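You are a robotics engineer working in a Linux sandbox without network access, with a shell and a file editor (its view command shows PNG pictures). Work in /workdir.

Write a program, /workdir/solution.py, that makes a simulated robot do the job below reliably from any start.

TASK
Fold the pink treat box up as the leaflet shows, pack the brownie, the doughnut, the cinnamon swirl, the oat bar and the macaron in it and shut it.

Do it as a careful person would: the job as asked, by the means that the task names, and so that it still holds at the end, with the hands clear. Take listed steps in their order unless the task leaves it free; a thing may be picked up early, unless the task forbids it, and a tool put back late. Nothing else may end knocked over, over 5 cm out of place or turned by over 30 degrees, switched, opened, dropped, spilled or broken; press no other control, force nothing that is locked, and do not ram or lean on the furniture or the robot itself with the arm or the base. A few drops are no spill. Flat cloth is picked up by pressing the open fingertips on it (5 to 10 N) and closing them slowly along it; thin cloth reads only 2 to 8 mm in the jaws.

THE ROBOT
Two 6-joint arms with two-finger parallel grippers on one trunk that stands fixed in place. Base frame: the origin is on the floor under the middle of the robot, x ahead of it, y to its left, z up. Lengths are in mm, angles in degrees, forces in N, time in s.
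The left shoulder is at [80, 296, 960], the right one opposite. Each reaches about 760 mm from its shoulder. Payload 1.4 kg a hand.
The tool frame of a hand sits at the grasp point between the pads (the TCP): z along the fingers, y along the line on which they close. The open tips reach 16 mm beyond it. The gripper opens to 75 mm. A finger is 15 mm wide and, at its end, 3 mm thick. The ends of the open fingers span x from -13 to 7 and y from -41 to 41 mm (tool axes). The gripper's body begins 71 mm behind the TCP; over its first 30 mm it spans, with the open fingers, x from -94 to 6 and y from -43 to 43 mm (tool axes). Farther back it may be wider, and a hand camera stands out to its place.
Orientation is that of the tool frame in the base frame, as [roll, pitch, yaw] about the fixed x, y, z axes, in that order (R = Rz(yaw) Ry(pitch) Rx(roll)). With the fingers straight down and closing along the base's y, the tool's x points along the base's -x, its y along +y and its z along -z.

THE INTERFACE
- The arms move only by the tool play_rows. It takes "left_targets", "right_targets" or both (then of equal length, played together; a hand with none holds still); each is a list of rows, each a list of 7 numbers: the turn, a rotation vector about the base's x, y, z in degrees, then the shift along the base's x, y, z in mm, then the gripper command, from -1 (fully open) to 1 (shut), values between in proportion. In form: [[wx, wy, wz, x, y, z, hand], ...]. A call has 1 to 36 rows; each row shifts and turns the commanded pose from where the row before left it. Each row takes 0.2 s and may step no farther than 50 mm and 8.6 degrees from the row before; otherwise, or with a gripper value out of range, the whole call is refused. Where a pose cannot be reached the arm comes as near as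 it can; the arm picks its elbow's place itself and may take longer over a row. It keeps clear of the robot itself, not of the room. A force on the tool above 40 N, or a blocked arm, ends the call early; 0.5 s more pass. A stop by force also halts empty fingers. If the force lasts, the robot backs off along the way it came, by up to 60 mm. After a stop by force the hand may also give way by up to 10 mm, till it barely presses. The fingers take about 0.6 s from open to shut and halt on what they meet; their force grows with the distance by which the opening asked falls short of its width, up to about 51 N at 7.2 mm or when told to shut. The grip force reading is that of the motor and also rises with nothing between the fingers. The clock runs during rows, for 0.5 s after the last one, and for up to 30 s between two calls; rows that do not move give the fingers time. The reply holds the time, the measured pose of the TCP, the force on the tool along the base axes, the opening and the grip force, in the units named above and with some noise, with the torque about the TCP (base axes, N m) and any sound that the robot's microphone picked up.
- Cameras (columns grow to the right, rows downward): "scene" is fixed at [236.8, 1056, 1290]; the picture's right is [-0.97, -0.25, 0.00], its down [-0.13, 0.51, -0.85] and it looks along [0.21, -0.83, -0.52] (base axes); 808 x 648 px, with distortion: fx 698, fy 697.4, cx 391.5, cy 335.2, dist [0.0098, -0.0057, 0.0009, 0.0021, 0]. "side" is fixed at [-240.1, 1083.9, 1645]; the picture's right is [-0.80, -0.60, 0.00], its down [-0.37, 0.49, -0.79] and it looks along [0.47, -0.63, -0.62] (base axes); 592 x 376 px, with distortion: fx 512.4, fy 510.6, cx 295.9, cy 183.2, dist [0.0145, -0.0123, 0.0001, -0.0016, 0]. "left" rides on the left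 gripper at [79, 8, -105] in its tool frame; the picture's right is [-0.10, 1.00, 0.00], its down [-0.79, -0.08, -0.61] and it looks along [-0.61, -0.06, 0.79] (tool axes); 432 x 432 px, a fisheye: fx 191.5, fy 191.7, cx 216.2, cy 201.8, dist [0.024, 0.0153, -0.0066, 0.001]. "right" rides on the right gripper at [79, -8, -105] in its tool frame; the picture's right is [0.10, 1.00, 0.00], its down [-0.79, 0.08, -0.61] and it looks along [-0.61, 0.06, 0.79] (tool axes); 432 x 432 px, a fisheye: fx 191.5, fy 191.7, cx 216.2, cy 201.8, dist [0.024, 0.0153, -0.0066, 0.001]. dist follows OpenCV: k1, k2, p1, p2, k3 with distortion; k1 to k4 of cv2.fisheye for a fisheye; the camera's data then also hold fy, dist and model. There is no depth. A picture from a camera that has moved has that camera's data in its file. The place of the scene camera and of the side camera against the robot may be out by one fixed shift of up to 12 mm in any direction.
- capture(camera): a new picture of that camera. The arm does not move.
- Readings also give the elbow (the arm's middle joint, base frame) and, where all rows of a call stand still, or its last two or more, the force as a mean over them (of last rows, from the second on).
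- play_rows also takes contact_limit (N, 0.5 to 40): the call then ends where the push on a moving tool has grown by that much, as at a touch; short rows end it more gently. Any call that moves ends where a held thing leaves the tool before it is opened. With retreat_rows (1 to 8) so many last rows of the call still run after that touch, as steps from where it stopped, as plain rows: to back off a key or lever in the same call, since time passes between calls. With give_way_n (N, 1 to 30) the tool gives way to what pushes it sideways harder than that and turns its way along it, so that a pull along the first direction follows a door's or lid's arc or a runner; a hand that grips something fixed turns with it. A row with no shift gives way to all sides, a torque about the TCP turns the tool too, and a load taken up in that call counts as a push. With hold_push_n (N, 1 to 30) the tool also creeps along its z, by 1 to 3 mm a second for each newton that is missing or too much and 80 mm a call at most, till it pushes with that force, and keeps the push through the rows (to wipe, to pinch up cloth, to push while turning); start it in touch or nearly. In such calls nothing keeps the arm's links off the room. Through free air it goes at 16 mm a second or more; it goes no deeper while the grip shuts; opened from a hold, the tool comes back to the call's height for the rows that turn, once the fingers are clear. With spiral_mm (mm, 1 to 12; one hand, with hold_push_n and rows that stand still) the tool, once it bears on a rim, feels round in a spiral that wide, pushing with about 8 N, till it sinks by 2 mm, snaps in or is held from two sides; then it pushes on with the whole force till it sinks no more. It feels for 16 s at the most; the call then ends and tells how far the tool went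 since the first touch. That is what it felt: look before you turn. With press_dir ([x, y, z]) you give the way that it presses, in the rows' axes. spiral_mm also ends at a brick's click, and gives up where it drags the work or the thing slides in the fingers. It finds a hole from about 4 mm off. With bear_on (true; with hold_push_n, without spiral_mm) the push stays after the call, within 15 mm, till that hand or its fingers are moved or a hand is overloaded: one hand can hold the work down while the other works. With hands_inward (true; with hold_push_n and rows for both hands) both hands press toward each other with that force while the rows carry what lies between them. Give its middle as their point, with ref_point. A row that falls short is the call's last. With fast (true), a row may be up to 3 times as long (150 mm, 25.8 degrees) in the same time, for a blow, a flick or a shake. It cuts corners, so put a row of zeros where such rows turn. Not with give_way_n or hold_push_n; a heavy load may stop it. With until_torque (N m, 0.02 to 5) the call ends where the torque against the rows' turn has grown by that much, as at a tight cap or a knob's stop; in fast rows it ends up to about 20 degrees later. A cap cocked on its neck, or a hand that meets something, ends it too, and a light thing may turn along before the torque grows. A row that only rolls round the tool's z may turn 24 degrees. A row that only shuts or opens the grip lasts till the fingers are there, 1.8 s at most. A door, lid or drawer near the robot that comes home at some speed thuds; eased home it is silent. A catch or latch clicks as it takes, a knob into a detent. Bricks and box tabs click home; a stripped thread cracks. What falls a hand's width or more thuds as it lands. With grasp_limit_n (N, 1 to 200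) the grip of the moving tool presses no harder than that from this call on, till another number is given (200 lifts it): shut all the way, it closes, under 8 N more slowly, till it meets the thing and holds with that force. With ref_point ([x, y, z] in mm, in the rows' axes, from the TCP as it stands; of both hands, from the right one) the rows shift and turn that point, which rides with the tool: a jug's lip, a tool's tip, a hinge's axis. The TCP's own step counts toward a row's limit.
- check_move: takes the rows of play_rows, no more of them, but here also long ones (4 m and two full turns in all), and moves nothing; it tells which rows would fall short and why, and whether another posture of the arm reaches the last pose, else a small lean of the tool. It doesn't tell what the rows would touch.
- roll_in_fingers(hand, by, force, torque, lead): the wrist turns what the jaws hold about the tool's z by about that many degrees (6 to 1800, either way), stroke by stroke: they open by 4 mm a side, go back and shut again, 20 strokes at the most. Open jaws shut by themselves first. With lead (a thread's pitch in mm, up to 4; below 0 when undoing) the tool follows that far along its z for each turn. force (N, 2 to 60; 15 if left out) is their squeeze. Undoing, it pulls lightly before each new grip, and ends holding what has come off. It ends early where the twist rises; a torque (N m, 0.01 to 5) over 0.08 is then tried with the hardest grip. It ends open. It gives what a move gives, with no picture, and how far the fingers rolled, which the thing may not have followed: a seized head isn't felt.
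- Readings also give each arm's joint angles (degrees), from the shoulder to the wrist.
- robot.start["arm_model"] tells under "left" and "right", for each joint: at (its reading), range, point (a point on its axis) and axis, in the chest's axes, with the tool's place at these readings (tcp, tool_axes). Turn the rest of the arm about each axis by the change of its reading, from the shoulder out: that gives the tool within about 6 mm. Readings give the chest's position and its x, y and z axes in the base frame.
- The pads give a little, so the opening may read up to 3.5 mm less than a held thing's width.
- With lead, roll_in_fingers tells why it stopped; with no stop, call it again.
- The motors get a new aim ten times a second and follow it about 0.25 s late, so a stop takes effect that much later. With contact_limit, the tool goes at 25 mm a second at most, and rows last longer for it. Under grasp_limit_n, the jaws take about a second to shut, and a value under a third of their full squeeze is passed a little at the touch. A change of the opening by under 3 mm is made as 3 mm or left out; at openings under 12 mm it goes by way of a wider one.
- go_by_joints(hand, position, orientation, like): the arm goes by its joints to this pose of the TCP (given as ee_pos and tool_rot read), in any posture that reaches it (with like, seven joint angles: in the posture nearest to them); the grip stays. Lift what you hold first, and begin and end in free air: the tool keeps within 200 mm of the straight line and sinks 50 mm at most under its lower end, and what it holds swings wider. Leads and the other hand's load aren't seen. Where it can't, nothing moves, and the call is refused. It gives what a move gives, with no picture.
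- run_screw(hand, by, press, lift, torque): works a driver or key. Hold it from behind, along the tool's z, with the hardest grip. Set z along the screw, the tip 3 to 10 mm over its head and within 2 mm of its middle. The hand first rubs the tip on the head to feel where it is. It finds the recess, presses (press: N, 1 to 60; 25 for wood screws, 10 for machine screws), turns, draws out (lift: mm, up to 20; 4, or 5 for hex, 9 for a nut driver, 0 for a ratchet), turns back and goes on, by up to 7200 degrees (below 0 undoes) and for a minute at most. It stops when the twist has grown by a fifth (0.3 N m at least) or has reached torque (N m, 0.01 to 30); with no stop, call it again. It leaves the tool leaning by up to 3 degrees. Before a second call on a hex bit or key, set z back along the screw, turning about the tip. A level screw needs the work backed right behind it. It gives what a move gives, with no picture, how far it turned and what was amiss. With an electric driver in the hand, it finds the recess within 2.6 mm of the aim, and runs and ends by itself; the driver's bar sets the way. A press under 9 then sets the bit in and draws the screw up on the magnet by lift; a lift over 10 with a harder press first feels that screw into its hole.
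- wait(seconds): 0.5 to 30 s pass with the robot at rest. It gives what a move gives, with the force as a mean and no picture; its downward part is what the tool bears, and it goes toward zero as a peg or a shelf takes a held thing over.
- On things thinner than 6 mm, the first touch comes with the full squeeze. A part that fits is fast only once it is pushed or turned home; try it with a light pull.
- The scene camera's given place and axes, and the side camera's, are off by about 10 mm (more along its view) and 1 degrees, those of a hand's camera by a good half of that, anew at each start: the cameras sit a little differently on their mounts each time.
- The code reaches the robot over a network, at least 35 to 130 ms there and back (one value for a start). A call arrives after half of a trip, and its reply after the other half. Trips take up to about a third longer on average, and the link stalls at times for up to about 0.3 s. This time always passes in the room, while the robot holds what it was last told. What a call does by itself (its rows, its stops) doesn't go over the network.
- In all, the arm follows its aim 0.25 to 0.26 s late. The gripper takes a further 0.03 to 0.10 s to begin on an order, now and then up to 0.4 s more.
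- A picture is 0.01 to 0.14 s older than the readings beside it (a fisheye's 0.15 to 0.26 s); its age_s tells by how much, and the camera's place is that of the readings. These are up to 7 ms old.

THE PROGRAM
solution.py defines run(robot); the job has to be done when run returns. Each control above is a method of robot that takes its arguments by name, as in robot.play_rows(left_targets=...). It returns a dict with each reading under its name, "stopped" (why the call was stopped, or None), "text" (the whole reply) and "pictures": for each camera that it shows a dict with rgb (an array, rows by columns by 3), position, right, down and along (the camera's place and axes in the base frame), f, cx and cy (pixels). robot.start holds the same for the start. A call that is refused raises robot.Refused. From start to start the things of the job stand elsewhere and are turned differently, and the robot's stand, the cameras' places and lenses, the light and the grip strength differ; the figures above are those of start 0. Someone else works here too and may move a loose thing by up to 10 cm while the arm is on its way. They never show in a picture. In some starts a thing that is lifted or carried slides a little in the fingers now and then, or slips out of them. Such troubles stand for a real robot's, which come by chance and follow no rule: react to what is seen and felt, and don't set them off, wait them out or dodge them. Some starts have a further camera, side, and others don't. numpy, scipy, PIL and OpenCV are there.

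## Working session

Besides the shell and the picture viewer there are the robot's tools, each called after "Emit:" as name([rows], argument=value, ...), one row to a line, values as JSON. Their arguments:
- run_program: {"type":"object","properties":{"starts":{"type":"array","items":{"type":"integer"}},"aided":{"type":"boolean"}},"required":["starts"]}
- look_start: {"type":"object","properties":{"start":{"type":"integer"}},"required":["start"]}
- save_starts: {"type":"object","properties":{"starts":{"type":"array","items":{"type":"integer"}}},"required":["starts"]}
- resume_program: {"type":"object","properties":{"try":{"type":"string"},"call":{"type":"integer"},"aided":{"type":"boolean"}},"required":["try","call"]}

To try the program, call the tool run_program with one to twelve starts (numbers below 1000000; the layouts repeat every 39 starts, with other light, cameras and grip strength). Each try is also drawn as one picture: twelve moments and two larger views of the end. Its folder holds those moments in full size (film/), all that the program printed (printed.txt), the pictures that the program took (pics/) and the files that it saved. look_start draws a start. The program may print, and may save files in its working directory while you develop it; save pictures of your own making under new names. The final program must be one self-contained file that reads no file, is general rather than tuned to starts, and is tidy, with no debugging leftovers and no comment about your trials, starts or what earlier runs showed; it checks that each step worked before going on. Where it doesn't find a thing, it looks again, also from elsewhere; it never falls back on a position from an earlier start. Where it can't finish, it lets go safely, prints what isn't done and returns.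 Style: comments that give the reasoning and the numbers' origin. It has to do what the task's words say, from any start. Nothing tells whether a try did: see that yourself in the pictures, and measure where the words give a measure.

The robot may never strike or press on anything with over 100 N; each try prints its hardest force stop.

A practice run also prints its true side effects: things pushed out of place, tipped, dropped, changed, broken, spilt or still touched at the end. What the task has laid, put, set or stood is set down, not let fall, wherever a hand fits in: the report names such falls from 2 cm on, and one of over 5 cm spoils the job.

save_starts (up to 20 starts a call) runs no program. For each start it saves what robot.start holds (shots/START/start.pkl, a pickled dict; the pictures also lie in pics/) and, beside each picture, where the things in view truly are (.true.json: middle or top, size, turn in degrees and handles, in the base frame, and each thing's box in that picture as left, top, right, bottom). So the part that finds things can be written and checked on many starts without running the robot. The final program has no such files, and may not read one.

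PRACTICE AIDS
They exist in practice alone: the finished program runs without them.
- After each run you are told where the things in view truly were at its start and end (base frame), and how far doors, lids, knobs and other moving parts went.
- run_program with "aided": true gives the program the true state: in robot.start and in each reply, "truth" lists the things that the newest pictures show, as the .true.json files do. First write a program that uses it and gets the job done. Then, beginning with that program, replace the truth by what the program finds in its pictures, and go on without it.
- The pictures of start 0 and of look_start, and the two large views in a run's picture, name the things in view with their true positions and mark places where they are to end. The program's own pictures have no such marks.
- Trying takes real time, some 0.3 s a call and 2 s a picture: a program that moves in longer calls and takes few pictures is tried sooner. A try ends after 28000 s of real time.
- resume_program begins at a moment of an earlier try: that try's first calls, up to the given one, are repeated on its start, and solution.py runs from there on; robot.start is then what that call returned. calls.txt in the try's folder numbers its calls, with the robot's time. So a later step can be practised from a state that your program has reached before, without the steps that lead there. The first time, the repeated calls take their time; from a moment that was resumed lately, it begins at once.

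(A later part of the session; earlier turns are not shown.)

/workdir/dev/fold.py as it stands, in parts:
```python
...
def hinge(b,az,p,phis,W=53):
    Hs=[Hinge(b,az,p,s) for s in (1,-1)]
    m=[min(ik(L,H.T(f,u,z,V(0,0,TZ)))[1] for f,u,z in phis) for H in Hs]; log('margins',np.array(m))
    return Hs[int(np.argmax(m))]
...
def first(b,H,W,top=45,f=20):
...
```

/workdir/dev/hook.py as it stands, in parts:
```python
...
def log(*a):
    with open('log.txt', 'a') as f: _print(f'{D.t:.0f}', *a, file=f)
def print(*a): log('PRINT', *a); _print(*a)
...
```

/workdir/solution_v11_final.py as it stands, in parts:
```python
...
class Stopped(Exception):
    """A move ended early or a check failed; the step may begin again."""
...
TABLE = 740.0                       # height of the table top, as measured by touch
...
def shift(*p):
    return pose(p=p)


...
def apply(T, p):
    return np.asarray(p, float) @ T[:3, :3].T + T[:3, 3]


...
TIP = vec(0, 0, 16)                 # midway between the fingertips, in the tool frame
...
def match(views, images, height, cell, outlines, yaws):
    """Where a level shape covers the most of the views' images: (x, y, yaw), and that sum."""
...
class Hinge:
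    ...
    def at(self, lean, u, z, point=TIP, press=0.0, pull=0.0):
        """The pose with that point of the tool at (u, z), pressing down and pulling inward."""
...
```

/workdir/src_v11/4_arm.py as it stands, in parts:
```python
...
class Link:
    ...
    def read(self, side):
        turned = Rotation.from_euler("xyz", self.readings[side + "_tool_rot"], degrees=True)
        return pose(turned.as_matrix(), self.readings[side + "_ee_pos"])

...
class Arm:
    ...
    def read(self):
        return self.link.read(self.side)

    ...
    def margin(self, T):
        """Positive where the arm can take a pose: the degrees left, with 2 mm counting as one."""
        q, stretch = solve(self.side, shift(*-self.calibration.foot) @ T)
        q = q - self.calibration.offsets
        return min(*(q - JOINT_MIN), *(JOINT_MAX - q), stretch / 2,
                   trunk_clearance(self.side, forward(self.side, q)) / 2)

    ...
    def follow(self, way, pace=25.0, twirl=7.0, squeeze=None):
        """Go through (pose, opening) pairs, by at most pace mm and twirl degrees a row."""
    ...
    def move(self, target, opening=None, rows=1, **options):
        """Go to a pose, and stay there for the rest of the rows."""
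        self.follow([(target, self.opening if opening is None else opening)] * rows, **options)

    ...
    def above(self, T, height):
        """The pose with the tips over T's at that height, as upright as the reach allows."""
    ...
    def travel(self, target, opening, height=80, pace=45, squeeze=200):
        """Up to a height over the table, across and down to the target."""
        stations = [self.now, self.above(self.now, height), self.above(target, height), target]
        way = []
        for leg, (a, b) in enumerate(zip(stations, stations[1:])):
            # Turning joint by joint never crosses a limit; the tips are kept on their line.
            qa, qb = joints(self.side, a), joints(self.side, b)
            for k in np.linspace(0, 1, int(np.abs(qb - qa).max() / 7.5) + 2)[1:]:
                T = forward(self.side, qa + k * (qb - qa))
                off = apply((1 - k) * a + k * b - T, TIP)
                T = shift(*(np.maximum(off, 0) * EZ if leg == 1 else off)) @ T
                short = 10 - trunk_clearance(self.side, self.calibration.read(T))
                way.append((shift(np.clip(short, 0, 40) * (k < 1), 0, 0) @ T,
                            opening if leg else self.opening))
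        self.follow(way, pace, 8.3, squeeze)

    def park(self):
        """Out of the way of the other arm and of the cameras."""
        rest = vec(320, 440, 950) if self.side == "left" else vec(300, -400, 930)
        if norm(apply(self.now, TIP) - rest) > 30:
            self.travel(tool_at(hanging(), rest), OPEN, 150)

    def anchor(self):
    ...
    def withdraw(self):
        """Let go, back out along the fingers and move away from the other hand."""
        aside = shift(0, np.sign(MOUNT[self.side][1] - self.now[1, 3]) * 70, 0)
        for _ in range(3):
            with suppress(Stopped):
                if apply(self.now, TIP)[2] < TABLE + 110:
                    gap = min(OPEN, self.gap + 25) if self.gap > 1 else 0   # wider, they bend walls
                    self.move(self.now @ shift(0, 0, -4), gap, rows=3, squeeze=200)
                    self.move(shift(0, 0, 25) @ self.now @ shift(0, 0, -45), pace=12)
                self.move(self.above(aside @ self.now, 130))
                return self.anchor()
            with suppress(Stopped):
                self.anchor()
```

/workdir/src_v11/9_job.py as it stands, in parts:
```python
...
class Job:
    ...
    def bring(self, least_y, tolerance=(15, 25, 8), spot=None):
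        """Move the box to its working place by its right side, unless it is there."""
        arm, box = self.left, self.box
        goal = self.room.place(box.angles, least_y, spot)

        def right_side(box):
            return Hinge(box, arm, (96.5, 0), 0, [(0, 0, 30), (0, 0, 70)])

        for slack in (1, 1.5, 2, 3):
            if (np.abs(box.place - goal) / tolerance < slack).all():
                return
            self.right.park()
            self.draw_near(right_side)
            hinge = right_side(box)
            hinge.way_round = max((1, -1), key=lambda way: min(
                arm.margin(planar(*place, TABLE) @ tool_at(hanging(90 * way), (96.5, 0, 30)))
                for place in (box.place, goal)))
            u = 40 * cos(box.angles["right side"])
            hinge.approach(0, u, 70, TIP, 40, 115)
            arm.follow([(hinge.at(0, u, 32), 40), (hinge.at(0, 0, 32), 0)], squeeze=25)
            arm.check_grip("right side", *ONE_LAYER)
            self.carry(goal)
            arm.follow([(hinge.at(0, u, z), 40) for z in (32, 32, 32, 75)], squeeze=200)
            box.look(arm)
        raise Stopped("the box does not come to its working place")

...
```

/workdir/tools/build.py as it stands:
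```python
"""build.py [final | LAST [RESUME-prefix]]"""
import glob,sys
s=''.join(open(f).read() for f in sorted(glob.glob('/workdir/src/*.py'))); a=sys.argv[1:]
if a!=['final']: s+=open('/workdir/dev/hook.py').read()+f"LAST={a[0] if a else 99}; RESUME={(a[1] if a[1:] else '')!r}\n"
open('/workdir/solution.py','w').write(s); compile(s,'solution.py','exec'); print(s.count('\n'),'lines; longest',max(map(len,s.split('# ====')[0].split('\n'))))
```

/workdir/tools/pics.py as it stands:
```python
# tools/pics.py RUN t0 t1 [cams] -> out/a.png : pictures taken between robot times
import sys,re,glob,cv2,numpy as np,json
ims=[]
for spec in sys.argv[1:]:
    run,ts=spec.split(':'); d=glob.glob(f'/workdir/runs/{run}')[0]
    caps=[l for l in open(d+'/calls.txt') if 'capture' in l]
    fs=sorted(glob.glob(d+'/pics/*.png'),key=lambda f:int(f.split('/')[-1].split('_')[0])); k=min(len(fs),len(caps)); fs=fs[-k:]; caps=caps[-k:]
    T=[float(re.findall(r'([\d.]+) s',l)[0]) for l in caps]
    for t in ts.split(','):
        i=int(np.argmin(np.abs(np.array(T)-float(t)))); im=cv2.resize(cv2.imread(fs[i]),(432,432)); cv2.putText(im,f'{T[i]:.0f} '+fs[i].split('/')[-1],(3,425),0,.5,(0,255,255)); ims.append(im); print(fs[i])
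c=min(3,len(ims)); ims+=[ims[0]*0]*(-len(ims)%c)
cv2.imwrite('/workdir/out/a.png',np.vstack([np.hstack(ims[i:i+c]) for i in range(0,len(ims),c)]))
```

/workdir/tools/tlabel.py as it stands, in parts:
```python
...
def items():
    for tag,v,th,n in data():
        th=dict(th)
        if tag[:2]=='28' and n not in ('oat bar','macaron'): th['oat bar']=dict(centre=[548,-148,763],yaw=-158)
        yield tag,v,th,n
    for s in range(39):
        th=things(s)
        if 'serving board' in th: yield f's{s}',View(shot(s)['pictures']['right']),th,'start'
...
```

Emit:
run_program(starts=[255], aided=true)

```text
start 255: the program ran to its end; ended at 304 s after 204 calls; force stops 0; side effects: treat box on the floor; picture: runs/133_start255/film.png
truly, at the start (base frame, mm): pink treat box middle [437.0, 117.0, 741.0], turned 7.0 degrees; brownie middle [404.0, -129.0, 766.0], turned -83.0 degrees; pink treat box inside top [437.0, 118.0, 743.0], turned 7.0 degrees; doughnut middle [489.0, -125.0, 763.0], turned -87.0 degrees; cinnamon swirl middle [574.0, -121.0, 763.0], turned -47.0 degrees; oat bar middle [432.0, -230.0, 763.0], turned 0.0 degrees; macaron middle [552.0, -225.0, 764.0], turned -87.0 degrees; pink treat box left side middle [315.0, 102.0, 741.0], turned to 0.0 degrees (shut 90.0, open 0.0); pink treat box left front ear middle [328.0, -2.0, 741.0], turned to -0.0 degrees (shut 90.0, open 0.0); pink treat box left back ear middle [303.0, 206.0, 741.0], turned to 0.0 degrees (shut 90.0, open 0.0); pink treat box front wall middle [450.0, 12.0, 741.0], turned to -0.0 degrees (shut 90.0, open 0.0); pink treat box back wall middle [425.0, 222.0, 741.0], turned to -0.0 degrees (shut 90.0, open 0.0); pink treat box wall top middle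 [454.0, -18.0, 741.0], turned to -0.0 degrees (shut 90.0, open 0.0); pink treat box inner wall middle [457.0, -47.0, 741.0], turned to -0.0 degrees (shut 90.0, open 0.0); pink treat box left lid wing middle [301.0, 311.0, 741.0], turned to 0.0 degrees (shut 90.0, open 0.0); pink treat box lid middle [413.0, 322.0, 741.0], turned to 0.0 degrees (shut 90.0, open 0.0)
truly, at the end (base frame, mm): pink treat box middle [60.0, 403.0, 53.0], turned -159.0 degrees; brownie middle [404.0, -129.0, 766.0], turned -83.0 degrees; pink treat box inside top [59.0, 404.0, 52.0], turned -159.0 degrees; doughnut middle [489.0, -125.0, 763.0], turned -87.0 degrees; cinnamon swirl middle [574.0, -121.0, 763.0], turned -47.0 degrees; oat bar middle [432.0, -230.0, 763.0], turned 0.0 degrees; macaron middle [552.0, -225.0, 764.0], turned -87.0 degrees; serving board middle [490.0, -180.0, 746.0], turned -87.0 degrees
truly, parts that move: pink treat box left side turns from 90 (shut) to 0 (open) degrees: 0 at the start, 0 to 0 on the way, 0 at the end; pink treat box left front ear turns from 90 (shut) to 0 (open) degrees: -0 at the start, -0 to 0.6 on the way, 0.6 at the end; pink treat box left back ear turns from 90 (shut) to 0 (open) degrees: 0 at the start, 0 to 0.1 on the way, 0.1 at the end; pink treat box front wall turns from 90 (shut) to 0 (open) degrees: -0 at the start, -0 to 0.5 on the way, 0 at the end; pink treat box back wall turns from 90 (shut) to 0 (open) degrees: -0 at the start, -0.2 to 0.1 on the way, -0 at the end; pink treat box wall top turns from 90 (shut) to 0 (open) degrees: -0 at the start, -0 to -0 on the way, 0 at the end; pink treat box inner wall turns from 90 (shut) to 0 (open) degrees: -0 at the start, -0 to -0 on the way, -0 at the end; pink treat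 box left lid wing turns from 90 (shut) to 0 (open) degrees: 0 at the start, 0 to 0 on the way, 0 at the end
fold the left side: the box does not look as it should
fold the left side: the box is out of reach
fold the left side: the box is out of reach
fold the left side: the box is out of reach
fold the left side: the box is out of reach
fold the left side: the box is out of reach
FAIL fold the left side
```

```bash
cd /workdir; awk '$1>=150 && $1<=255' runs/133_start255/log.txt | cut -c1-170; grep -h "Flap\|stroke+6\|stroke+4\|bring+23" runs/12[5-9]_*/log.txt | head -3 | cut -c1-150
```

```text
151   m l overfold+8 p95,0,75 e-1,0,-4 F-0,0,-1 g40.0/0 | 399,153,8 RS=79
153   look l overfold+12 #11 d4 n190 a0.99 z1.4 err 12.0,7.4,0.7 RS=79(79)
153 DONE fold the right side RS=79 411,160,9 
154 == 2 calibrate the right arm (call 97)
156   m r park+4 p-196,-537,190 e-2,-0,-0 F-1,0,-1 g75.0/0 | 399,153,8
162   m l bring+18 p105,-1,116 e1,-1,1 F-2,3,-0 g40.0/0 | 399,153,8
164   look l bring+18 #12 d2 n117 a0.98 z0.6 err 10.7,6.1,0.5
165   m l bring+18 p103,-1,72 e-1,-1,2 F0,-0,1 g40.0/0 | 399,153,8
167   look l bring+18 #13 d2 n136 a0.99 z1.0 err 12.2,6.5,0.6
169   m l bring+19 p98,1,31 e1,1,-1 F3,-1,0 g7.9/0 | 394,152,8
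170   m l bring+20 p97,1,32 e0,1,-0 F-2,1,-0 g2.4/24 | 399,152,8 RS=89
171   m l bring+20 p97,1,32 e0,1,-0 F-2,1,-1 g2.4/24 | 399,152,8
175   m l carry+4 p100,15,31 e-2,-0,-1 F3,-3,2 g2.4/24 | 398,178,0
176   m l bring+22 p102,-0,73 e-2,-0,-2 F0,-1,-1 g40.5/0 | 398,178,0 RS=79
177   look l bring+23 #14 d4 n120 a0.99 z1.4 err 12.0,8.4,0.8
182   m l park+4 p-86,256,210 e0,1,-0 F-0,0,-1 g75.0/0 | 398,178,0
187   m r calibrate+8 p-58,-178,131 e1,2,1 F-3,-4,-1 g75.0/0 | 398,178,0
191   m r calibrate+8 p-39,-170,111 e-1,-1,1 F-2,-2,0 g75.0/0 | 398,178,0
195   m r calibrate+8 p1,-149,89 e-1,0,-1 F-1,-2,-0 g75.0/0 | 398,178,0
200   m r calibrate+8 p-16,-88,108 e-1,-1,-2 F4,4,1 g75.0/0 | 398,178,0
205   m r calibrate+8 p-32,-26,73 e-1,-0,-2 F2,3,-0 g75.0/0 | 398,178,0
211   m r calibrate+8 p-38,-84,74 e-1,-0,-1 F2,3,-0 g75.0/0 | 398,178,0
215   m r calibrate+8 p-85,-98,88 e-0,-0,-2 F-2,-2,-0 g75.0/0 | 398,178,0
219   m r calibrate+8 p-112,-116,79 e-1,-0,-1 F3,2,0 g75.0/0 | 398,178,0
227   m r park+4 p-119,-586,188 e-1,-1,-2 F-1,-0,0 g75.0/0 | 398,178,0
227 DONE calibrate the right arm RS=79 410,186,1 
228 == 3 fold the left side (call 139)
233   m l bring+18 p102,0,116 e-2,0,1 F-3,1,0 g40.0/0 | 398,178,0
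234   look l bring+18 #15 d1 n216 a0.99 z0.8 err 12.2,7.4,0.9
235   m l bring+18 p104,1,71 e-0,1,1 F0,1,1 g40.0/0 | 398,178,0
236   look l bring+18 #16 d1 n186 a0.99 z0.8 err 11.6,7.7,0.8
238   m l bring+19 p96,0,31 e-0,0,-1 F-1,1,0 g20.0/0 | 396,178,0
239   m l bring+20 p95,0,31 e-2,0,-1 F3,-1,-0 g2.2/56 | 395,177,0 RS=90
240   m l bring+20 p95,0,32 e-1,0,-0 F-1,-0,0 g2.4/24 | 396,177,0
240    way 506,187,32 z 0.00,0.00,-1.00 x 0.01,-1.00,0.00 0 m17 -9,49,78,52,0,-100
240    way 512,187,32 z 0.00,0.00,-1.00 x 0.01,-1.00,0.00 0 m17 -9,51,76,53,0,-99
240    way 517,188,32 z 0.00,0.00,-1.00 x 0.01,-1.00,0.00 0 m18 -9,52,74,54,0,-99
240    way 522,188,32 z 0.00,0.00,-1.00 x 0.01,-1.00,0.00 0 m18 -8,53,71,55,0,-99
240    way 528,188,32 z 0.00,0.00,-1.00 x 0.01,-1.00,0.00 0 m18 -8,54,69,57,0,-99
240    way 533,188,32 z 0.00,0.00,-1.00 x 0.01,-1.00,0.00 0 m18 -8,56,66,58,0,-99
240    way 539,189,32 z 0.00,0.00,-1.00 x 0.01,-1.00,0.00 0 m18 -8,57,64,59,0,-98
240    way 544,189,32 z 0.00,0.00,-1.00 x 0.01,-1.00,0.00 0 m19 -8,59,61,61,0,-98
240    way 550,189,32 z 0.00,0.00,-1.00 x 0.00,-1.00,0.00 0 m18 -8,60,58,62,0,-98
240    way 555,189,32 z 0.00,0.00,-1.00 x 0.00,-1.00,0.00 0 m15 -8,62,54,64,0,-98
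240    way 561,190,32 z 0.00,0.00,-1.00 x 0.00,-1.00,0.00 0 m13 -8,64,51,65,0,-98
240    way 566,190,32 z 0.00,0.00,-1.00 x 0.00,-1.00,0.00 0 m10 -7,66,47,67,0,-98
240    way 572,190,32 z 0.00,0.00,-1.00 x -0.00,-1.00,0.00 0 m7 -7,68,42,70,0,-97
243   m l carry+4 p160,2,33 e-2,-0,1 F-5,1,0 g2.4/24 | 458,178,0 z743
243    way 579,190,32 z 0.00,0.00,-1.00 x -0.00,-1.00,0.00 40 m3 -7,72,34,73,0,-97
243    way 579,190,32 z 0.00,0.00,-1.00 x -0.00,-1.00,0.00 40 m3 -7,72,34,73,0,-97
243    way 579,190,32 z 0.00,0.00,-1.00 x -0.00,-1.00,0.00 40 m3 -7,72,34,73,0,-97
243    way 579,190,75 z 0.00,0.00,-1.00 x -0.00,-1.00,0.00 40 m-4 -7,74,20,86,0,-97
245   m l bring+22 p102,-0,51 e-2,-0,-24 F3,-0,-3 g40.5/0 m-4 | 458,178,0 RS=79
246   look l bring+23 #17 d4 n181 a0.99 z2.2 err 20.3,8.4,0.4
250   ! heard : thud
250   m l stroke+7 p-125,2,78 e-2,2,-2 F-0,-0,-0 g63.6/0 | 152,300,-134
252   look l stroke+7 #19 d-1 n0 a0.00 z0.0 err 801.2,-489.0,161.9
252 PRINT fold the left side: the box does not look as it should
157   look l bring+23 #11 d1 n175 a0.99 z0.6 err 0.8,2.6,0.8
224   look l bring+23 #14 d3 n141 a0.99 z0.6 err 1.5,4.1,0.6
507   look l bring+23 #44 d2 n113 a0.99 z1.5 err 3.1,4.0,-0.0
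```

```bash
cd /workdir; cat > tools/short.py <<'E'
import glob,re,sys,collections
C=collections.defaultdict(list); N=collections.Counter()
for f in glob.glob('/workdir/runs/*/log.txt'):
    n=int(f.split('/')[-2].split('_')[0])
    if n<int(sys.argv[1]): continue
    for l in open(f):
        m=re.match(r'(\d+)\s+([mt]) ([lr]) (\S+) p(\S+) e(\S+) F\S+ g\S+( m-?\d+)?',l)
        if not m: continue
        e=[int(x) for x in m[6].split(',')]; k=m[3]+' '+m[4]; N[k]+=1
        if m[7] and int(m[7][2:])<0 or e[2]<-9: C[k].append((int(m[7][2:]) if m[7] else 1,e[2],f.split('/')[-2],m[1]))
for k,v in sorted(C.items()): print(k,len(v),'/',N[k],sorted(v)[:2],'worst z',min(v,key=lambda x:x[1]))
E
python3 tools/short.py 100
```

```text
l bring+18 1 / 891 [(-18, 14, '126_start15', '1234')] worst z (-18, 14, '126_start15', '1234')
l bring+22 2 / 425 [(-4, -24, '133_start255', '245'), (-1, -3, '110_start60', '234')] worst z (-4, -24, '133_start255', '245')
l lock_front+24 1 / 83 [(1, -11, '127_start9', '928')] worst z (1, -11, '127_start9', '928')
l overfold+4 20 / 346 [(-8, 0, '110_start60', '301'), (-7, 0, '127_start9', '333')] worst z (-3, -1, '106_start61', '309')
l overfold+5 20 / 346 [(-8, 0, '110_start60', '302'), (-7, 0, '127_start9', '334')] worst z (-3, -1, '106_start61', '310')
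l overfold+8 20 / 327 [(-8, 0, '110_start60', '313'), (-7, -1, '127_start9', '345')] worst z (-2, -1, '101_start47', '303')
l pinch+18 2 / 356 [(-1, 0, '129_start15', '868'), (-1, 1, '127_start15', '1271')] worst z (-1, 0, '129_start15', '868')
l pinch+19 2 / 356 [(-1, 0, '129_start15', '873'), (-1, 1, '127_start15', '1276')] worst z (-1, 0, '129_start15', '873')
l pinch+9 2 / 356 [(-1, 1, '127_start15', '1270'), (-1, 1, '129_start15', '867')] worst z (-1, 1, '129_start15', '867')
l press_wall_top+13 1 / 315 [(-1, 11, '127_start9', '926')] worst z (-1, 11, '127_start9', '926')
l stroke+10 10 / 802 [(-5, 4, '106_start49', '59'), (-3, 0, '127_start15', '1227')] worst z (-2, -1, '114_start74', '838')
l stroke+18 25 / 2406 [(-2, 2, '114_start74', '841'), (-2, 3, '127_start15', '1230')] worst z (-2, 2, '114_start74', '841')
l stroke+20 9 / 802 [(-2, 5, '114_start74', '843'), (-2, 5, '114_start74', '865')] worst z (-2, 5, '114_start74', '843')
l stroke+26 8 / 1905 [(-2, 12, '127_start15', '1255'), (-1, 12, '114_start74', '867')] worst z (-1, 12, '114_start74', '867')
l stroke+31 1 / 781 [(1, -14, '110_start59', '86')] worst z (1, -14, '110_start59', '86')
l stroke+7 10 / 1630 [(-6, -7, '106_start49', '80'), (-3, -1, '127_start15', '1246')] worst z (-6, -7, '106_start49', '80')
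l withdraw+8 24 / 274 [(-16, -44, '125_start5', '303'), (-15, -40, '128_start5', '301')] worst z (-16, -44, '125_start5', '303')
l withdraw+9 4 / 368 [(1, -11, '110_start59', '91'), (1, -11, '110_start68', '76')] worst z (1, -11, '110_start68', '76')
r let_front_wall_go+2 1 / 75 [(1, -17, '127_start9', '931')] worst z (1, -17, '127_start9', '931')
r put+9 1 / 37 [(-3, -34, '101_start41', '1247')] worst z (-3, -34, '101_start41', '1247')
r rake+19 1 / 6 [(1, -18, '129_start9', '1357')] worst z (1, -18, '129_start9', '1357')
r tuck+12 1 / 69 [(-1, -4, '127_start13', '1482')] worst z (-1, -4, '127_start13', '1482')
r tuck+17 4 / 46 [(1, -12, '108_start46', '1370'), (1, -12, '108_start46', '1431')] worst z (1, -12, '108_start46', '1370')
r tuck+20 19 / 65 [(1, -17, '108_start46', '1497'), (1, -16, '108_start46', '1435')] worst z (1, -17, '108_start46', '1497')
r withdraw+7 1 / 83 [(1, -13, '127_start9', '933')] worst z (1, -13, '127_start9', '933')
r withdraw+8 1 / 83 [(1, -16, '127_start9', '934')] worst z (1, -16, '127_start9', '934')
r withdraw+9 1 / 346 [(1, -14, '127_start9', '935')] worst z (1, -14, '127_start9', '935')
```

```bash
cd /workdir; for x in 125_start5:303 128_start5:301; do r=${x%:*}; t=${x#*:}; awk -v t=$t '$1>=t-8 && $1<=t+8' runs/$r/log.txt | cut -c1-150; echo; done; grep -h "withdraw+8.* m-" runs/12*/log.txt | cut -c1-120 | head -30; grep -n "bring+22" runs/1[0-2]*/log.txt | grep " m[0-]" | cut -c1-150
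```

```text
296   m l carry+4 p-147,5,38 e4,-1,0 F3,1,-1 g2.5/25 | 383,190,0 z744
298   m l overfold+4 p-66,-1,27 e2,-1,1 F-2,0,2 g2.5/25 m1 | 386,189,0 LS=134
299   m l overfold+5 p-66,-1,27 e2,-1,1 F-2,-0,2 g2.5/25 m1 | 386,189,0
299 PRINT fold the left side: TEST grip overfold+5
300   m r withdraw+9 p-84,-522,192 e1,-0,0 F-1,0,-1 g75.0/0 | 386,189,0
301   m l withdraw+7 p-67,-1,33 e-4,0,4 F-1,1,0 g75.0/0 m-0 | 401,190,1 LS=73
303   m l withdraw+8 p23,-11,45 e57,-10,-44 F2,0,0 g75.0/0 m-16 | 402,190,1
305   m l withdraw+9 p22,59,129 e-0,-0,-1 F2,1,0 g75.0/0 | 402,190,1
306   t r park+4 p-84,-590,192 e1,0,2 F-2,1,-0 g75.0/0 | 402,190,1
310   t l park+4 p-65,251,209 e0,1,-1 F-0,-0,-1 g75.0/0 | 402,190,1

293   m l carry+4 p-146,2,38 e4,-1,0 F2,0,0 g2.5/25 | 382,190,0 z743
296   m l overfold+4 p-67,-1,28 e0,-1,2 F-3,0,2 g2.5/25 m1 | 384,189,0 LS=134
296   m l overfold+5 p-67,-1,28 e0,-1,2 F-2,0,2 g2.5/25 m1 | 384,189,0
296 PRINT fold the left side: TEST grip overfold+5
298   m r withdraw+9 p-85,-520,187 e0,0,-1 F0,-0,-1 g75.0/0 | 384,189,0
299   m l withdraw+7 p-66,-1,31 e-2,-0,0 F-0,1,1 g27.5/1 m-0 | 397,190,0 LS=109
301   m l withdraw+8 p17,-10,46 e51,-9,-40 F-2,-1,1 g27.5/0 m-15 | 487,193,8 LS=85
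302   m l withdraw+9 p16,58,130 e-1,-2,0 F2,0,-0 g27.5/0 | 489,195,8 LS=73
304   t r park+4 p-83,-590,190 e2,-0,0 F-1,0,-1 g75.0/0 | 489,195,8
308   t l park+4 p-65,250,208 e0,-0,-2 F-0,0,-1 g75.0/0 | 489,195,8

392   m l withdraw+8 p85,-93,152 e28,-11,-9 F-1,0,-1 g75.1/0 m-7 | 384,210,-1
303   m l withdraw+8 p23,-11,45 e57,-10,-44 F2,0,0 g75.0/0 m-16 | 402,190,1
430   m l withdraw+8 p114,-131,99 e10,-3,-3 F4,-2,0 g74.5/0 m-2 | 404,228,0
1178   m l withdraw+8 p-29,217,78 e18,0,-12 F-2,0,-0 g74.5/0 m-4 | 414,138,-3
464   m l withdraw+8 p109,-132,102 e4,-2,-3 F4,-2,-1 g74.5/0 m-0 | 409,214,0
1284   m l withdraw+8 p36,66,127 e36,36,-24 F0,-1,-1 g0.0/36 m-8 | 449,19,-82 z758
1652   m r withdraw+8 p-3,-78,165 e11,19,-2 F1,2,-0 g0.0/38 m-0 | 376,205,-2
443   m l withdraw+8 p116,-136,106 e10,-5,1 F-3,2,-0 g27.4/0 m-2 | 411,212,0
1194   m l withdraw+8 p137,-10,144 e35,-10,-4 F-3,1,0 g65.5/0 m-8 | 420,143,-9
443   m l withdraw+8 p117,-134,101 e14,-5,-1 F4,-1,0 g27.2/0 m-3 | 408,238,0
1539   m l withdraw+8 p-20,217,75 e23,1,-17 F-0,-0,0 g27.5/0 m-5 | 428,135,-6 LW=67
301   m l withdraw+8 p17,-10,46 e51,-9,-40 F-2,-1,1 g27.5/0 m-15 | 487,193,8 LS=85
436   m l withdraw+8 p110,-132,97 e6,-3,-3 F-0,-1,-0 g27.2/0 m-1 | 404,230,0
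1297   m l withdraw+8 p-26,218,77 e18,1,-12 F-1,0,-0 g27.5/0 m-4 | 422,136,-6 LW=67
2207   m l withdraw+8 p3,-225,142 e13,-19,-19 F2,-1,-1 g75.1/0 m-9 | 405,107,-1
runs/100_start48/log.txt:106:258   m l bring+22 p99,-0,73 e-5,-0,-2 F4,0,0 g40.5/0 m0 | 463,190,-1 RS=79
runs/110_start60/log.txt:92:234   m l bring+22 p108,-1,72 e4,-1,-3 F0,-0,0 g40.5/0 m-1 | 458,182,-1 RS=79
```

```bash
cd /workdir; python3 - <<'E'
def rep(f,a,b):
    s=open(f).read(); assert s.count(a)==1,(f,a,s.count(a)); open(f,'w').write(s.replace(a,b))
A='src/4_arm.py'
rep(A,'''                            opening if leg else self.opening))
        self.follow(way, pace, 8.3, squeeze)
''','''                            opening if leg else self.opening))
            # The hand cuts corners, so from among the walls it is seen to rise over them first.
            if leg == 0 and apply(a, TIP)[2] - TABLE < 62 < height:
                self.follow(way, pace, 8.3, squeeze)
                way = []
                if apply(self.now, TIP)[2] - TABLE < 62:
                    raise Stopped(f"the {self.side} hand does not rise")
        self.follow(way, pace, 8.3, squeeze)
''')
rep(A,'''                    self.move(shift(0, 0, 25) @ self.now @ shift(0, 0, -45), pace=12)
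''','''                    raised = shift(0, 0, 25) @ self.now
                    out = raised @ shift(0, 0, -45)
                    self.move(out if self.margin(out) > 0 else self.above(raised, 75), pace=12)
''')
rep(A,'''"""Let go, back out along the fingers and move away from the other hand."""''','''"""Let go, back out along the fingers (or else upward) and move away from the other hand."""''')
rep('src/9_job.py','''            arm.follow([(hinge.at(0, u, z), 40) for z in (32, 32, 32, 75)], squeeze=200)
''','''            free = hinge.at(0, u, 32)
            arm.follow([(free, 40)] * 3 + [(arm.above(free, 75), 40)], squeeze=200)
''')
E
grep -n "travel(\|approach(" src/*.py | grep -v "def " | cut -c1-150; python3 tools/build.py 99
```

```text
src/4_arm.py:166:            self.travel(tool_at(hanging(), rest), OPEN, 150)
src/5_box.py:72:            arm.travel(arm.above(target(), height), opening, height)
src/5_box.py:75:                arm.travel(target(), opening, height)
src/6_fold.py:45:        self.box.approach(self.arm, lambda: self.at(lean, u, z, point), opening, height)
src/6_fold.py:79:        self.approach(-6, width + 5, 25, outer, gap, height)
src/6_fold.py:134:        self.approach(0, edge_u + 7, edge_z + 2 if angle < 40 else width + 12, self.outer(gap), gap,
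src/6_fold.py:168:        self.approach(0, -42, width + 15, pin, OPEN, width + 15)
src/6_fold.py:209:    box.approach(arm, lambda: grip(box.angles[name], way, 40, box.angles[side]), 40)
src/7_walls.py:13:    box.approach(arm, lambda: spot(60), 0, 115)
src/7_walls.py:28:    hinge.approach(-15, 122, 45, tip, 0)
src/7_walls.py:52:        hinge.approach(-35, *(on_inner_wall(front, front + bend) + 22 * polar(front + bend - 90)),
src/7_walls.py:62:        hinge.approach(-40, *(48 * polar(front) + (22, 0)), outer, 41, 115)
src/7_walls.py:113:    box.approach(arm, lambda: spot(78, lean), 0, 85)
src/7_walls.py:139:    hinge.approach(*held(0, 75), TIP, 35, 85)
src/8b_pack.py:106:        arm.travel(target, OPEN, height)
src/8b_pack.py:287:            arm.travel(shift(0, 0, 42) @ entry, 0, 92, pace=25, squeeze=GENTLE)
src/8b_pack.py:311:                    arm.travel(shift(0, 0, 10) @ taken, 0, 92, pace=20, squeeze=GENTLE)
src/8c_shut.py:45:        box.approach(left, lambda: left.above(behind(), height), 0, height)
src/8c_shut.py:47:        left.travel(behind(), 0, height)
src/8c_shut.py:48:        self.front.approach(-45, 185, 40, self.HORN, 0, 90)
src/8c_shut.py:101:        self.right.travel(self.horn(-35, 225, 70)[0], 0, 100)
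src/9_job.py:32:            arm.travel(max(options, key=lambda T: min(5, arm.margin(T))), OPEN)
src/9_job.py:70:            box.approach(arm, lambda: spot(box.place, 60), 0)
src/9_job.py:108:            hinge.approach(0, u, 70, TIP, 40, 115)
src/9_job.py:121:            flap.approach(0, 0, 80, TIP, OPEN)
2346 lines; longest 103
```

```bash
cd /workdir; python3 tools/build.py 6
```

```text
2346 lines; longest 103
```

Emit:
run_program(starts=[255,60], aided=true)

```text
start 255: the program ran to its end; ended at 434 s after 272 calls; force stops 0; side effects: none; picture: runs/134_start255/film.png
truly, at the start (base frame, mm): pink treat box middle [437.0, 117.0, 741.0], turned 7.0 degrees; brownie middle [404.0, -129.0, 766.0], turned -83.0 degrees; pink treat box inside top [437.0, 118.0, 743.0], turned 7.0 degrees; doughnut middle [489.0, -125.0, 763.0], turned -87.0 degrees; cinnamon swirl middle [574.0, -121.0, 763.0], turned -47.0 degrees; oat bar middle [432.0, -230.0, 763.0], turned 0.0 degrees; macaron middle [552.0, -225.0, 764.0], turned -87.0 degrees; pink treat box left side middle [315.0, 102.0, 741.0], turned to 0.0 degrees (shut 90.0, open 0.0); pink treat box left front ear middle [328.0, -2.0, 741.0], turned to -0.0 degrees (shut 90.0, open 0.0); pink treat box left back ear middle [303.0, 206.0, 741.0], turned to 0.0 degrees (shut 90.0, open 0.0); pink treat box front wall middle [450.0, 12.0, 741.0], turned to -0.0 degrees (shut 90.0, open 0.0); pink treat box back wall middle [425.0, 222.0, 741.0], turned to -0.0 degrees (shut 90.0, open 0.0); pink treat box wall top middle [454.0, -18.0, 741.0], turned to -0.0 degrees (shut 90.0, open 0.0); pink treat box inner wall middle [457.0, -47.0, 741.0], turned to -0.0 degrees (shut 90.0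, open 0.0); pink treat box left lid wing middle [301.0, 311.0, 741.0], turned to 0.0 degrees (shut 90.0, open 0.0); pink treat box lid middle [413.0, 322.0, 741.0], turned to 0.0 degrees (shut 90.0, open 0.0)
truly, at the end (base frame, mm): pink treat box middle [402.0, 221.0, 742.0], turned -1.0 degrees; brownie middle [404.0, -129.0, 766.0], turned -83.0 degrees; pink treat box inside top [402.0, 223.0, 743.0], turned -1.0 degrees; doughnut middle [489.0, -125.0, 763.0], turned -87.0 degrees; cinnamon swirl middle [574.0, -121.0, 763.0], turned -47.0 degrees; oat bar middle [432.0, -230.0, 763.0], turned 0.0 degrees; macaron middle [552.0, -225.0, 764.0], turned -87.0 degrees; pink treat box right front ear middle [473.0, 144.0, 773.0], turned to 89.4 degrees (shut 90.0, open 0.0); pink treat box front wall middle [400.0, 115.0, 742.0], turned to 0.5 degrees (shut 90.0, open 0.0); pink treat box right side middle [503.0, 220.0, 768.0], turned to 79.1 degrees (shut 90.0, open 0.0); pink treat box wall top middle [400.0, 85.0, 742.0], turned to -0.1 degrees (shut 90.0, open 0.0); pink treat box inner wall middle [399.0, 58.0, 752.0], turned to 22.5 degrees (shut 90.0, open 0.0); pink treat box left front ear middle [298.0, 117.0, 767.0], turned to -1.2 degrees (shut 90.0, open 0.0); pink treat box left side middle [300.0, 222.0, 768.0], turned to 79.1 degrees (shut 90.0, open 0.0); pink treat box right back ear middle [504.0, 325.0, 768.0], turned to -0.1 degrees (shut 90.0, open 0.0); pink treat box back wall middle [403.0, 327.0, 742.0], turned to -0.0 degrees (shut 90.0, open 0.0)
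truly, parts that move: pink treat box left side turns from 90 (shut) to 0 (open) degrees: 0 at the start, 0 to 135.7 on the way, 79.1 at the end; pink treat box left front ear turns from 90 (shut) to 0 (open) degrees: -0 at the start, -1.7 to 0.8 on the way, -1.2 at the end; pink treat box left back ear turns from 90 (shut) to 0 (open) degrees: 0 at the start, -1.7 to 0.1 on the way, -1.3 at the end; pink treat box front wall turns from 90 (shut) to 0 (open) degrees: -0 at the start, -0.1 to 0.6 on the way, 0.5 at the end; pink treat box back wall turns from 90 (shut) to 0 (open) degrees: -0 at the start, -0.7 to 0.1 on the way, -0 at the end; pink treat box wall top turns from 90 (shut) to 0 (open) degrees: -0 at the start, -0.1 to 9.7 on the way, -0.1 at the end; pink treat box inner wall turns from 90 (shut) to 0 (open) degrees: -0 at the start, -0 to 53.4 on the way, 22.5 at the end; pink treat box left lid wing turns from 90 (shut) to 0 (open) degrees: 0 at the start, 0 to 0 on the way, 0 at the end

start 60: the program ran to its end; ended at 416 s after 275 calls; force stops 0; side effects: none; picture: runs/134_start60/film.png
truly, at the start (base frame, mm): pink treat box middle [437.0, 117.0, 741.0], turned 7.0 degrees; brownie middle [404.0, -128.0, 766.0], turned -83.0 degrees; pink treat box inside top [437.0, 119.0, 743.0], turned 7.0 degrees; doughnut middle [489.0, -124.0, 763.0], turned -87.0 degrees; cinnamon swirl middle [574.0, -121.0, 763.0], turned -47.0 degrees; oat bar middle [432.0, -230.0, 763.0], turned 0.0 degrees; macaron middle [552.0, -225.0, 764.0], turned -87.0 degrees; pink treat box left side middle [315.0, 102.0, 741.0], turned to 0.0 degrees (shut 90.0, open 0.0); pink treat box left front ear middle [328.0, -2.0, 741.0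], turned to -0.0 degrees (shut 90.0, open 0.0); pink treat box left back ear middle [303.0, 206.0, 741.0], turned to 0.0 degrees (shut 90.0, open 0.0); pink treat box front wall middle [450.0, 12.0, 741.0], turned to -0.0 degrees (shut 90.0, open 0.0); pink treat box wall top middle [454.0, -18.0, 741.0], turned to -0.0 degrees (shut 90.0, open 0.0); pink treat box back wall middle [425.0, 222.0, 741.0], turned to -0.0 degrees (shut 90.0, open 0.0); pink treat box inner wall middle [457.0, -47.0, 741.0], turned to -0.0 degrees (shut 90.0, open 0.0); pink treat box left lid wing middle [301.0, 311.0, 741.0], turned to 0.0 degrees (shut 90.0, open 0.0); pink treat box lid middle [412.0, 322.0, 741.0], turned to 0.0 degrees (shut 90.0, open 0.0)
truly, at the end (base frame, mm): pink treat box middle [404.0, 219.0, 742.0], turned -1.0 degrees; brownie middle [404.0, -128.0, 766.0], turned -83.0 degrees; pink treat box inside top [404.0, 221.0, 743.0], turned -1.0 degrees; doughnut middle [489.0, -124.0, 763.0], turned -87.0 degrees; cinnamon swirl middle [574.0, -121.0, 763.0], turned -47.0 degrees; oat bar middle [432.0, -230.0, 763.0], turned 0.0 degrees; macaron middle [552.0, -225.0, 764.0], turned -87.0 degrees; pink treat box right front ear middle [475.0, 142.0, 773.0], turned to 89.2 degrees (shut 90.0, open 0.0); pink treat box front wall middle [402.0, 113.0, 742.0], turned to 0.7 degrees (shut 90.0, open 0.0); pink treat box right side middle [505.0, 218.0, 768.0], turned to 79.0 degrees (shut 90.0, open 0.0); pink treat box wall top middle [402.0, 84.0, 742.0], turned to -0.1 degrees (shut 90.0, open 0.0); pink treat box inner wall middle [401.0, 56.0, 753.0], turned to 23.2 degrees (shut 90.0, open 0.0); pink treat box left front ear middle [300.0, 116.0, 767.0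], turned to -1.2 degrees (shut 90.0, open 0.0); pink treat box left side middle [302.0, 221.0, 768.0], turned to 79.1 degrees (shut 90.0, open 0.0); pink treat box right back ear middle [507.0, 323.0, 768.0], turned to -0.1 degrees (shut 90.0, open 0.0); pink treat box back wall middle [405.0, 325.0, 742.0], turned to -0.0 degrees (shut 90.0, open 0.0)
truly, parts that move: pink treat box left side turns from 90 (shut) to 0 (open) degrees: 0 at the start, 0 to 135.8 on the way, 79.1 at the end; pink treat box left front ear turns from 90 (shut) to 0 (open) degrees: -0 at the start, -1.8 to 0.3 on the way, -1.2 at the end; pink treat box left back ear turns from 90 (shut) to 0 (open) degrees: 0 at the start, -1.8 to 0.2 on the way, -1.3 at the end; pink treat box front wall turns from 90 (shut) to 0 (open) degrees: -0 at the start, -0.1 to 0.8 on the way, 0.7 at the end; pink treat box wall top turns from 90 (shut) to 0 (open) degrees: -0 at the start, -0.1 to 10 on the way, -0.1 at the end; pink treat box back wall turns from 90 (shut) to 0 (open) degrees: -0 at the start, -1 to 0.2 on the way, -0 at the end; pink treat box inner wall turns from 90 (shut) to 0 (open) degrees: -0 at the start, -0 to 53.4 on the way, 23.2 at the end; pink treat box left lid wing turns from 90 (shut) to 0 (open) degrees: 0 at the start, 0 to 0 on the way, 0 at the end
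```

```bash
cd /workdir; grep -E "bring\+2[23] |PRINT" runs/134_*/log.txt | grep -v look | cut -c1-140; python3 tools/pics.py '132_start257:1000' >/dev/null; grep -n "" runs/132_start257/printed.txt; grep -c "" runs/132_start26[12]/calls.txt; grep -iv "wait\|capture\|play_rows$\|go_by" runs/132_start261/calls.txt | head
```

```text
runs/134_start255/log.txt:175   m l bring+23 p102,-1,72 e-2,-1,-3 F0,-0,-1 g40.5/0 | 398,181,0 RS=79
runs/134_start255/log.txt:244   m l bring+23 p101,-0,72 e-3,-0,-3 F2,0,-1 g40.5/0 | 459,179,0 RS=79
runs/134_start255/log.txt:398   m l bring+23 p105,-0,73 e-1,-0,-2 F-1,-1,-1 g40.5/0 | 398,218,0 RS=79
runs/134_start60/log.txt:168   m l bring+23 p104,1,72 e0,1,-3 F0,1,-2 g40.5/0 | 398,181,0 RS=79
runs/134_start60/log.txt:235   m l bring+23 p104,-0,69 e-0,-0,-6 F1,-1,-1 g40.5/0 | 458,184,0 RS=79
runs/134_start60/log.txt:381   m l bring+23 p105,-0,72 e-0,-0,-3 F1,0,-2 g40.5/0 | 400,218,-1 RS=79
1:pack treat 3 of 5: right arm: stopped in row 5 (right hand): the held thing left the tool; the commanded pose is now the measured one
2:The doughnut lies in the box, but not in its place.
3:The box is folded, packed and shut.
runs/132_start261/calls.txt:801
runs/132_start262/calls.txt:843
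```

```bash
cd /workdir; python3 tools/build.py final; cp solution.py solution_v12_final.py; cp -r src src_v12; grep -n "open(\|pickle\|TEST\|truth" solution.py | head
```

```text
2193 lines; longest 103
```

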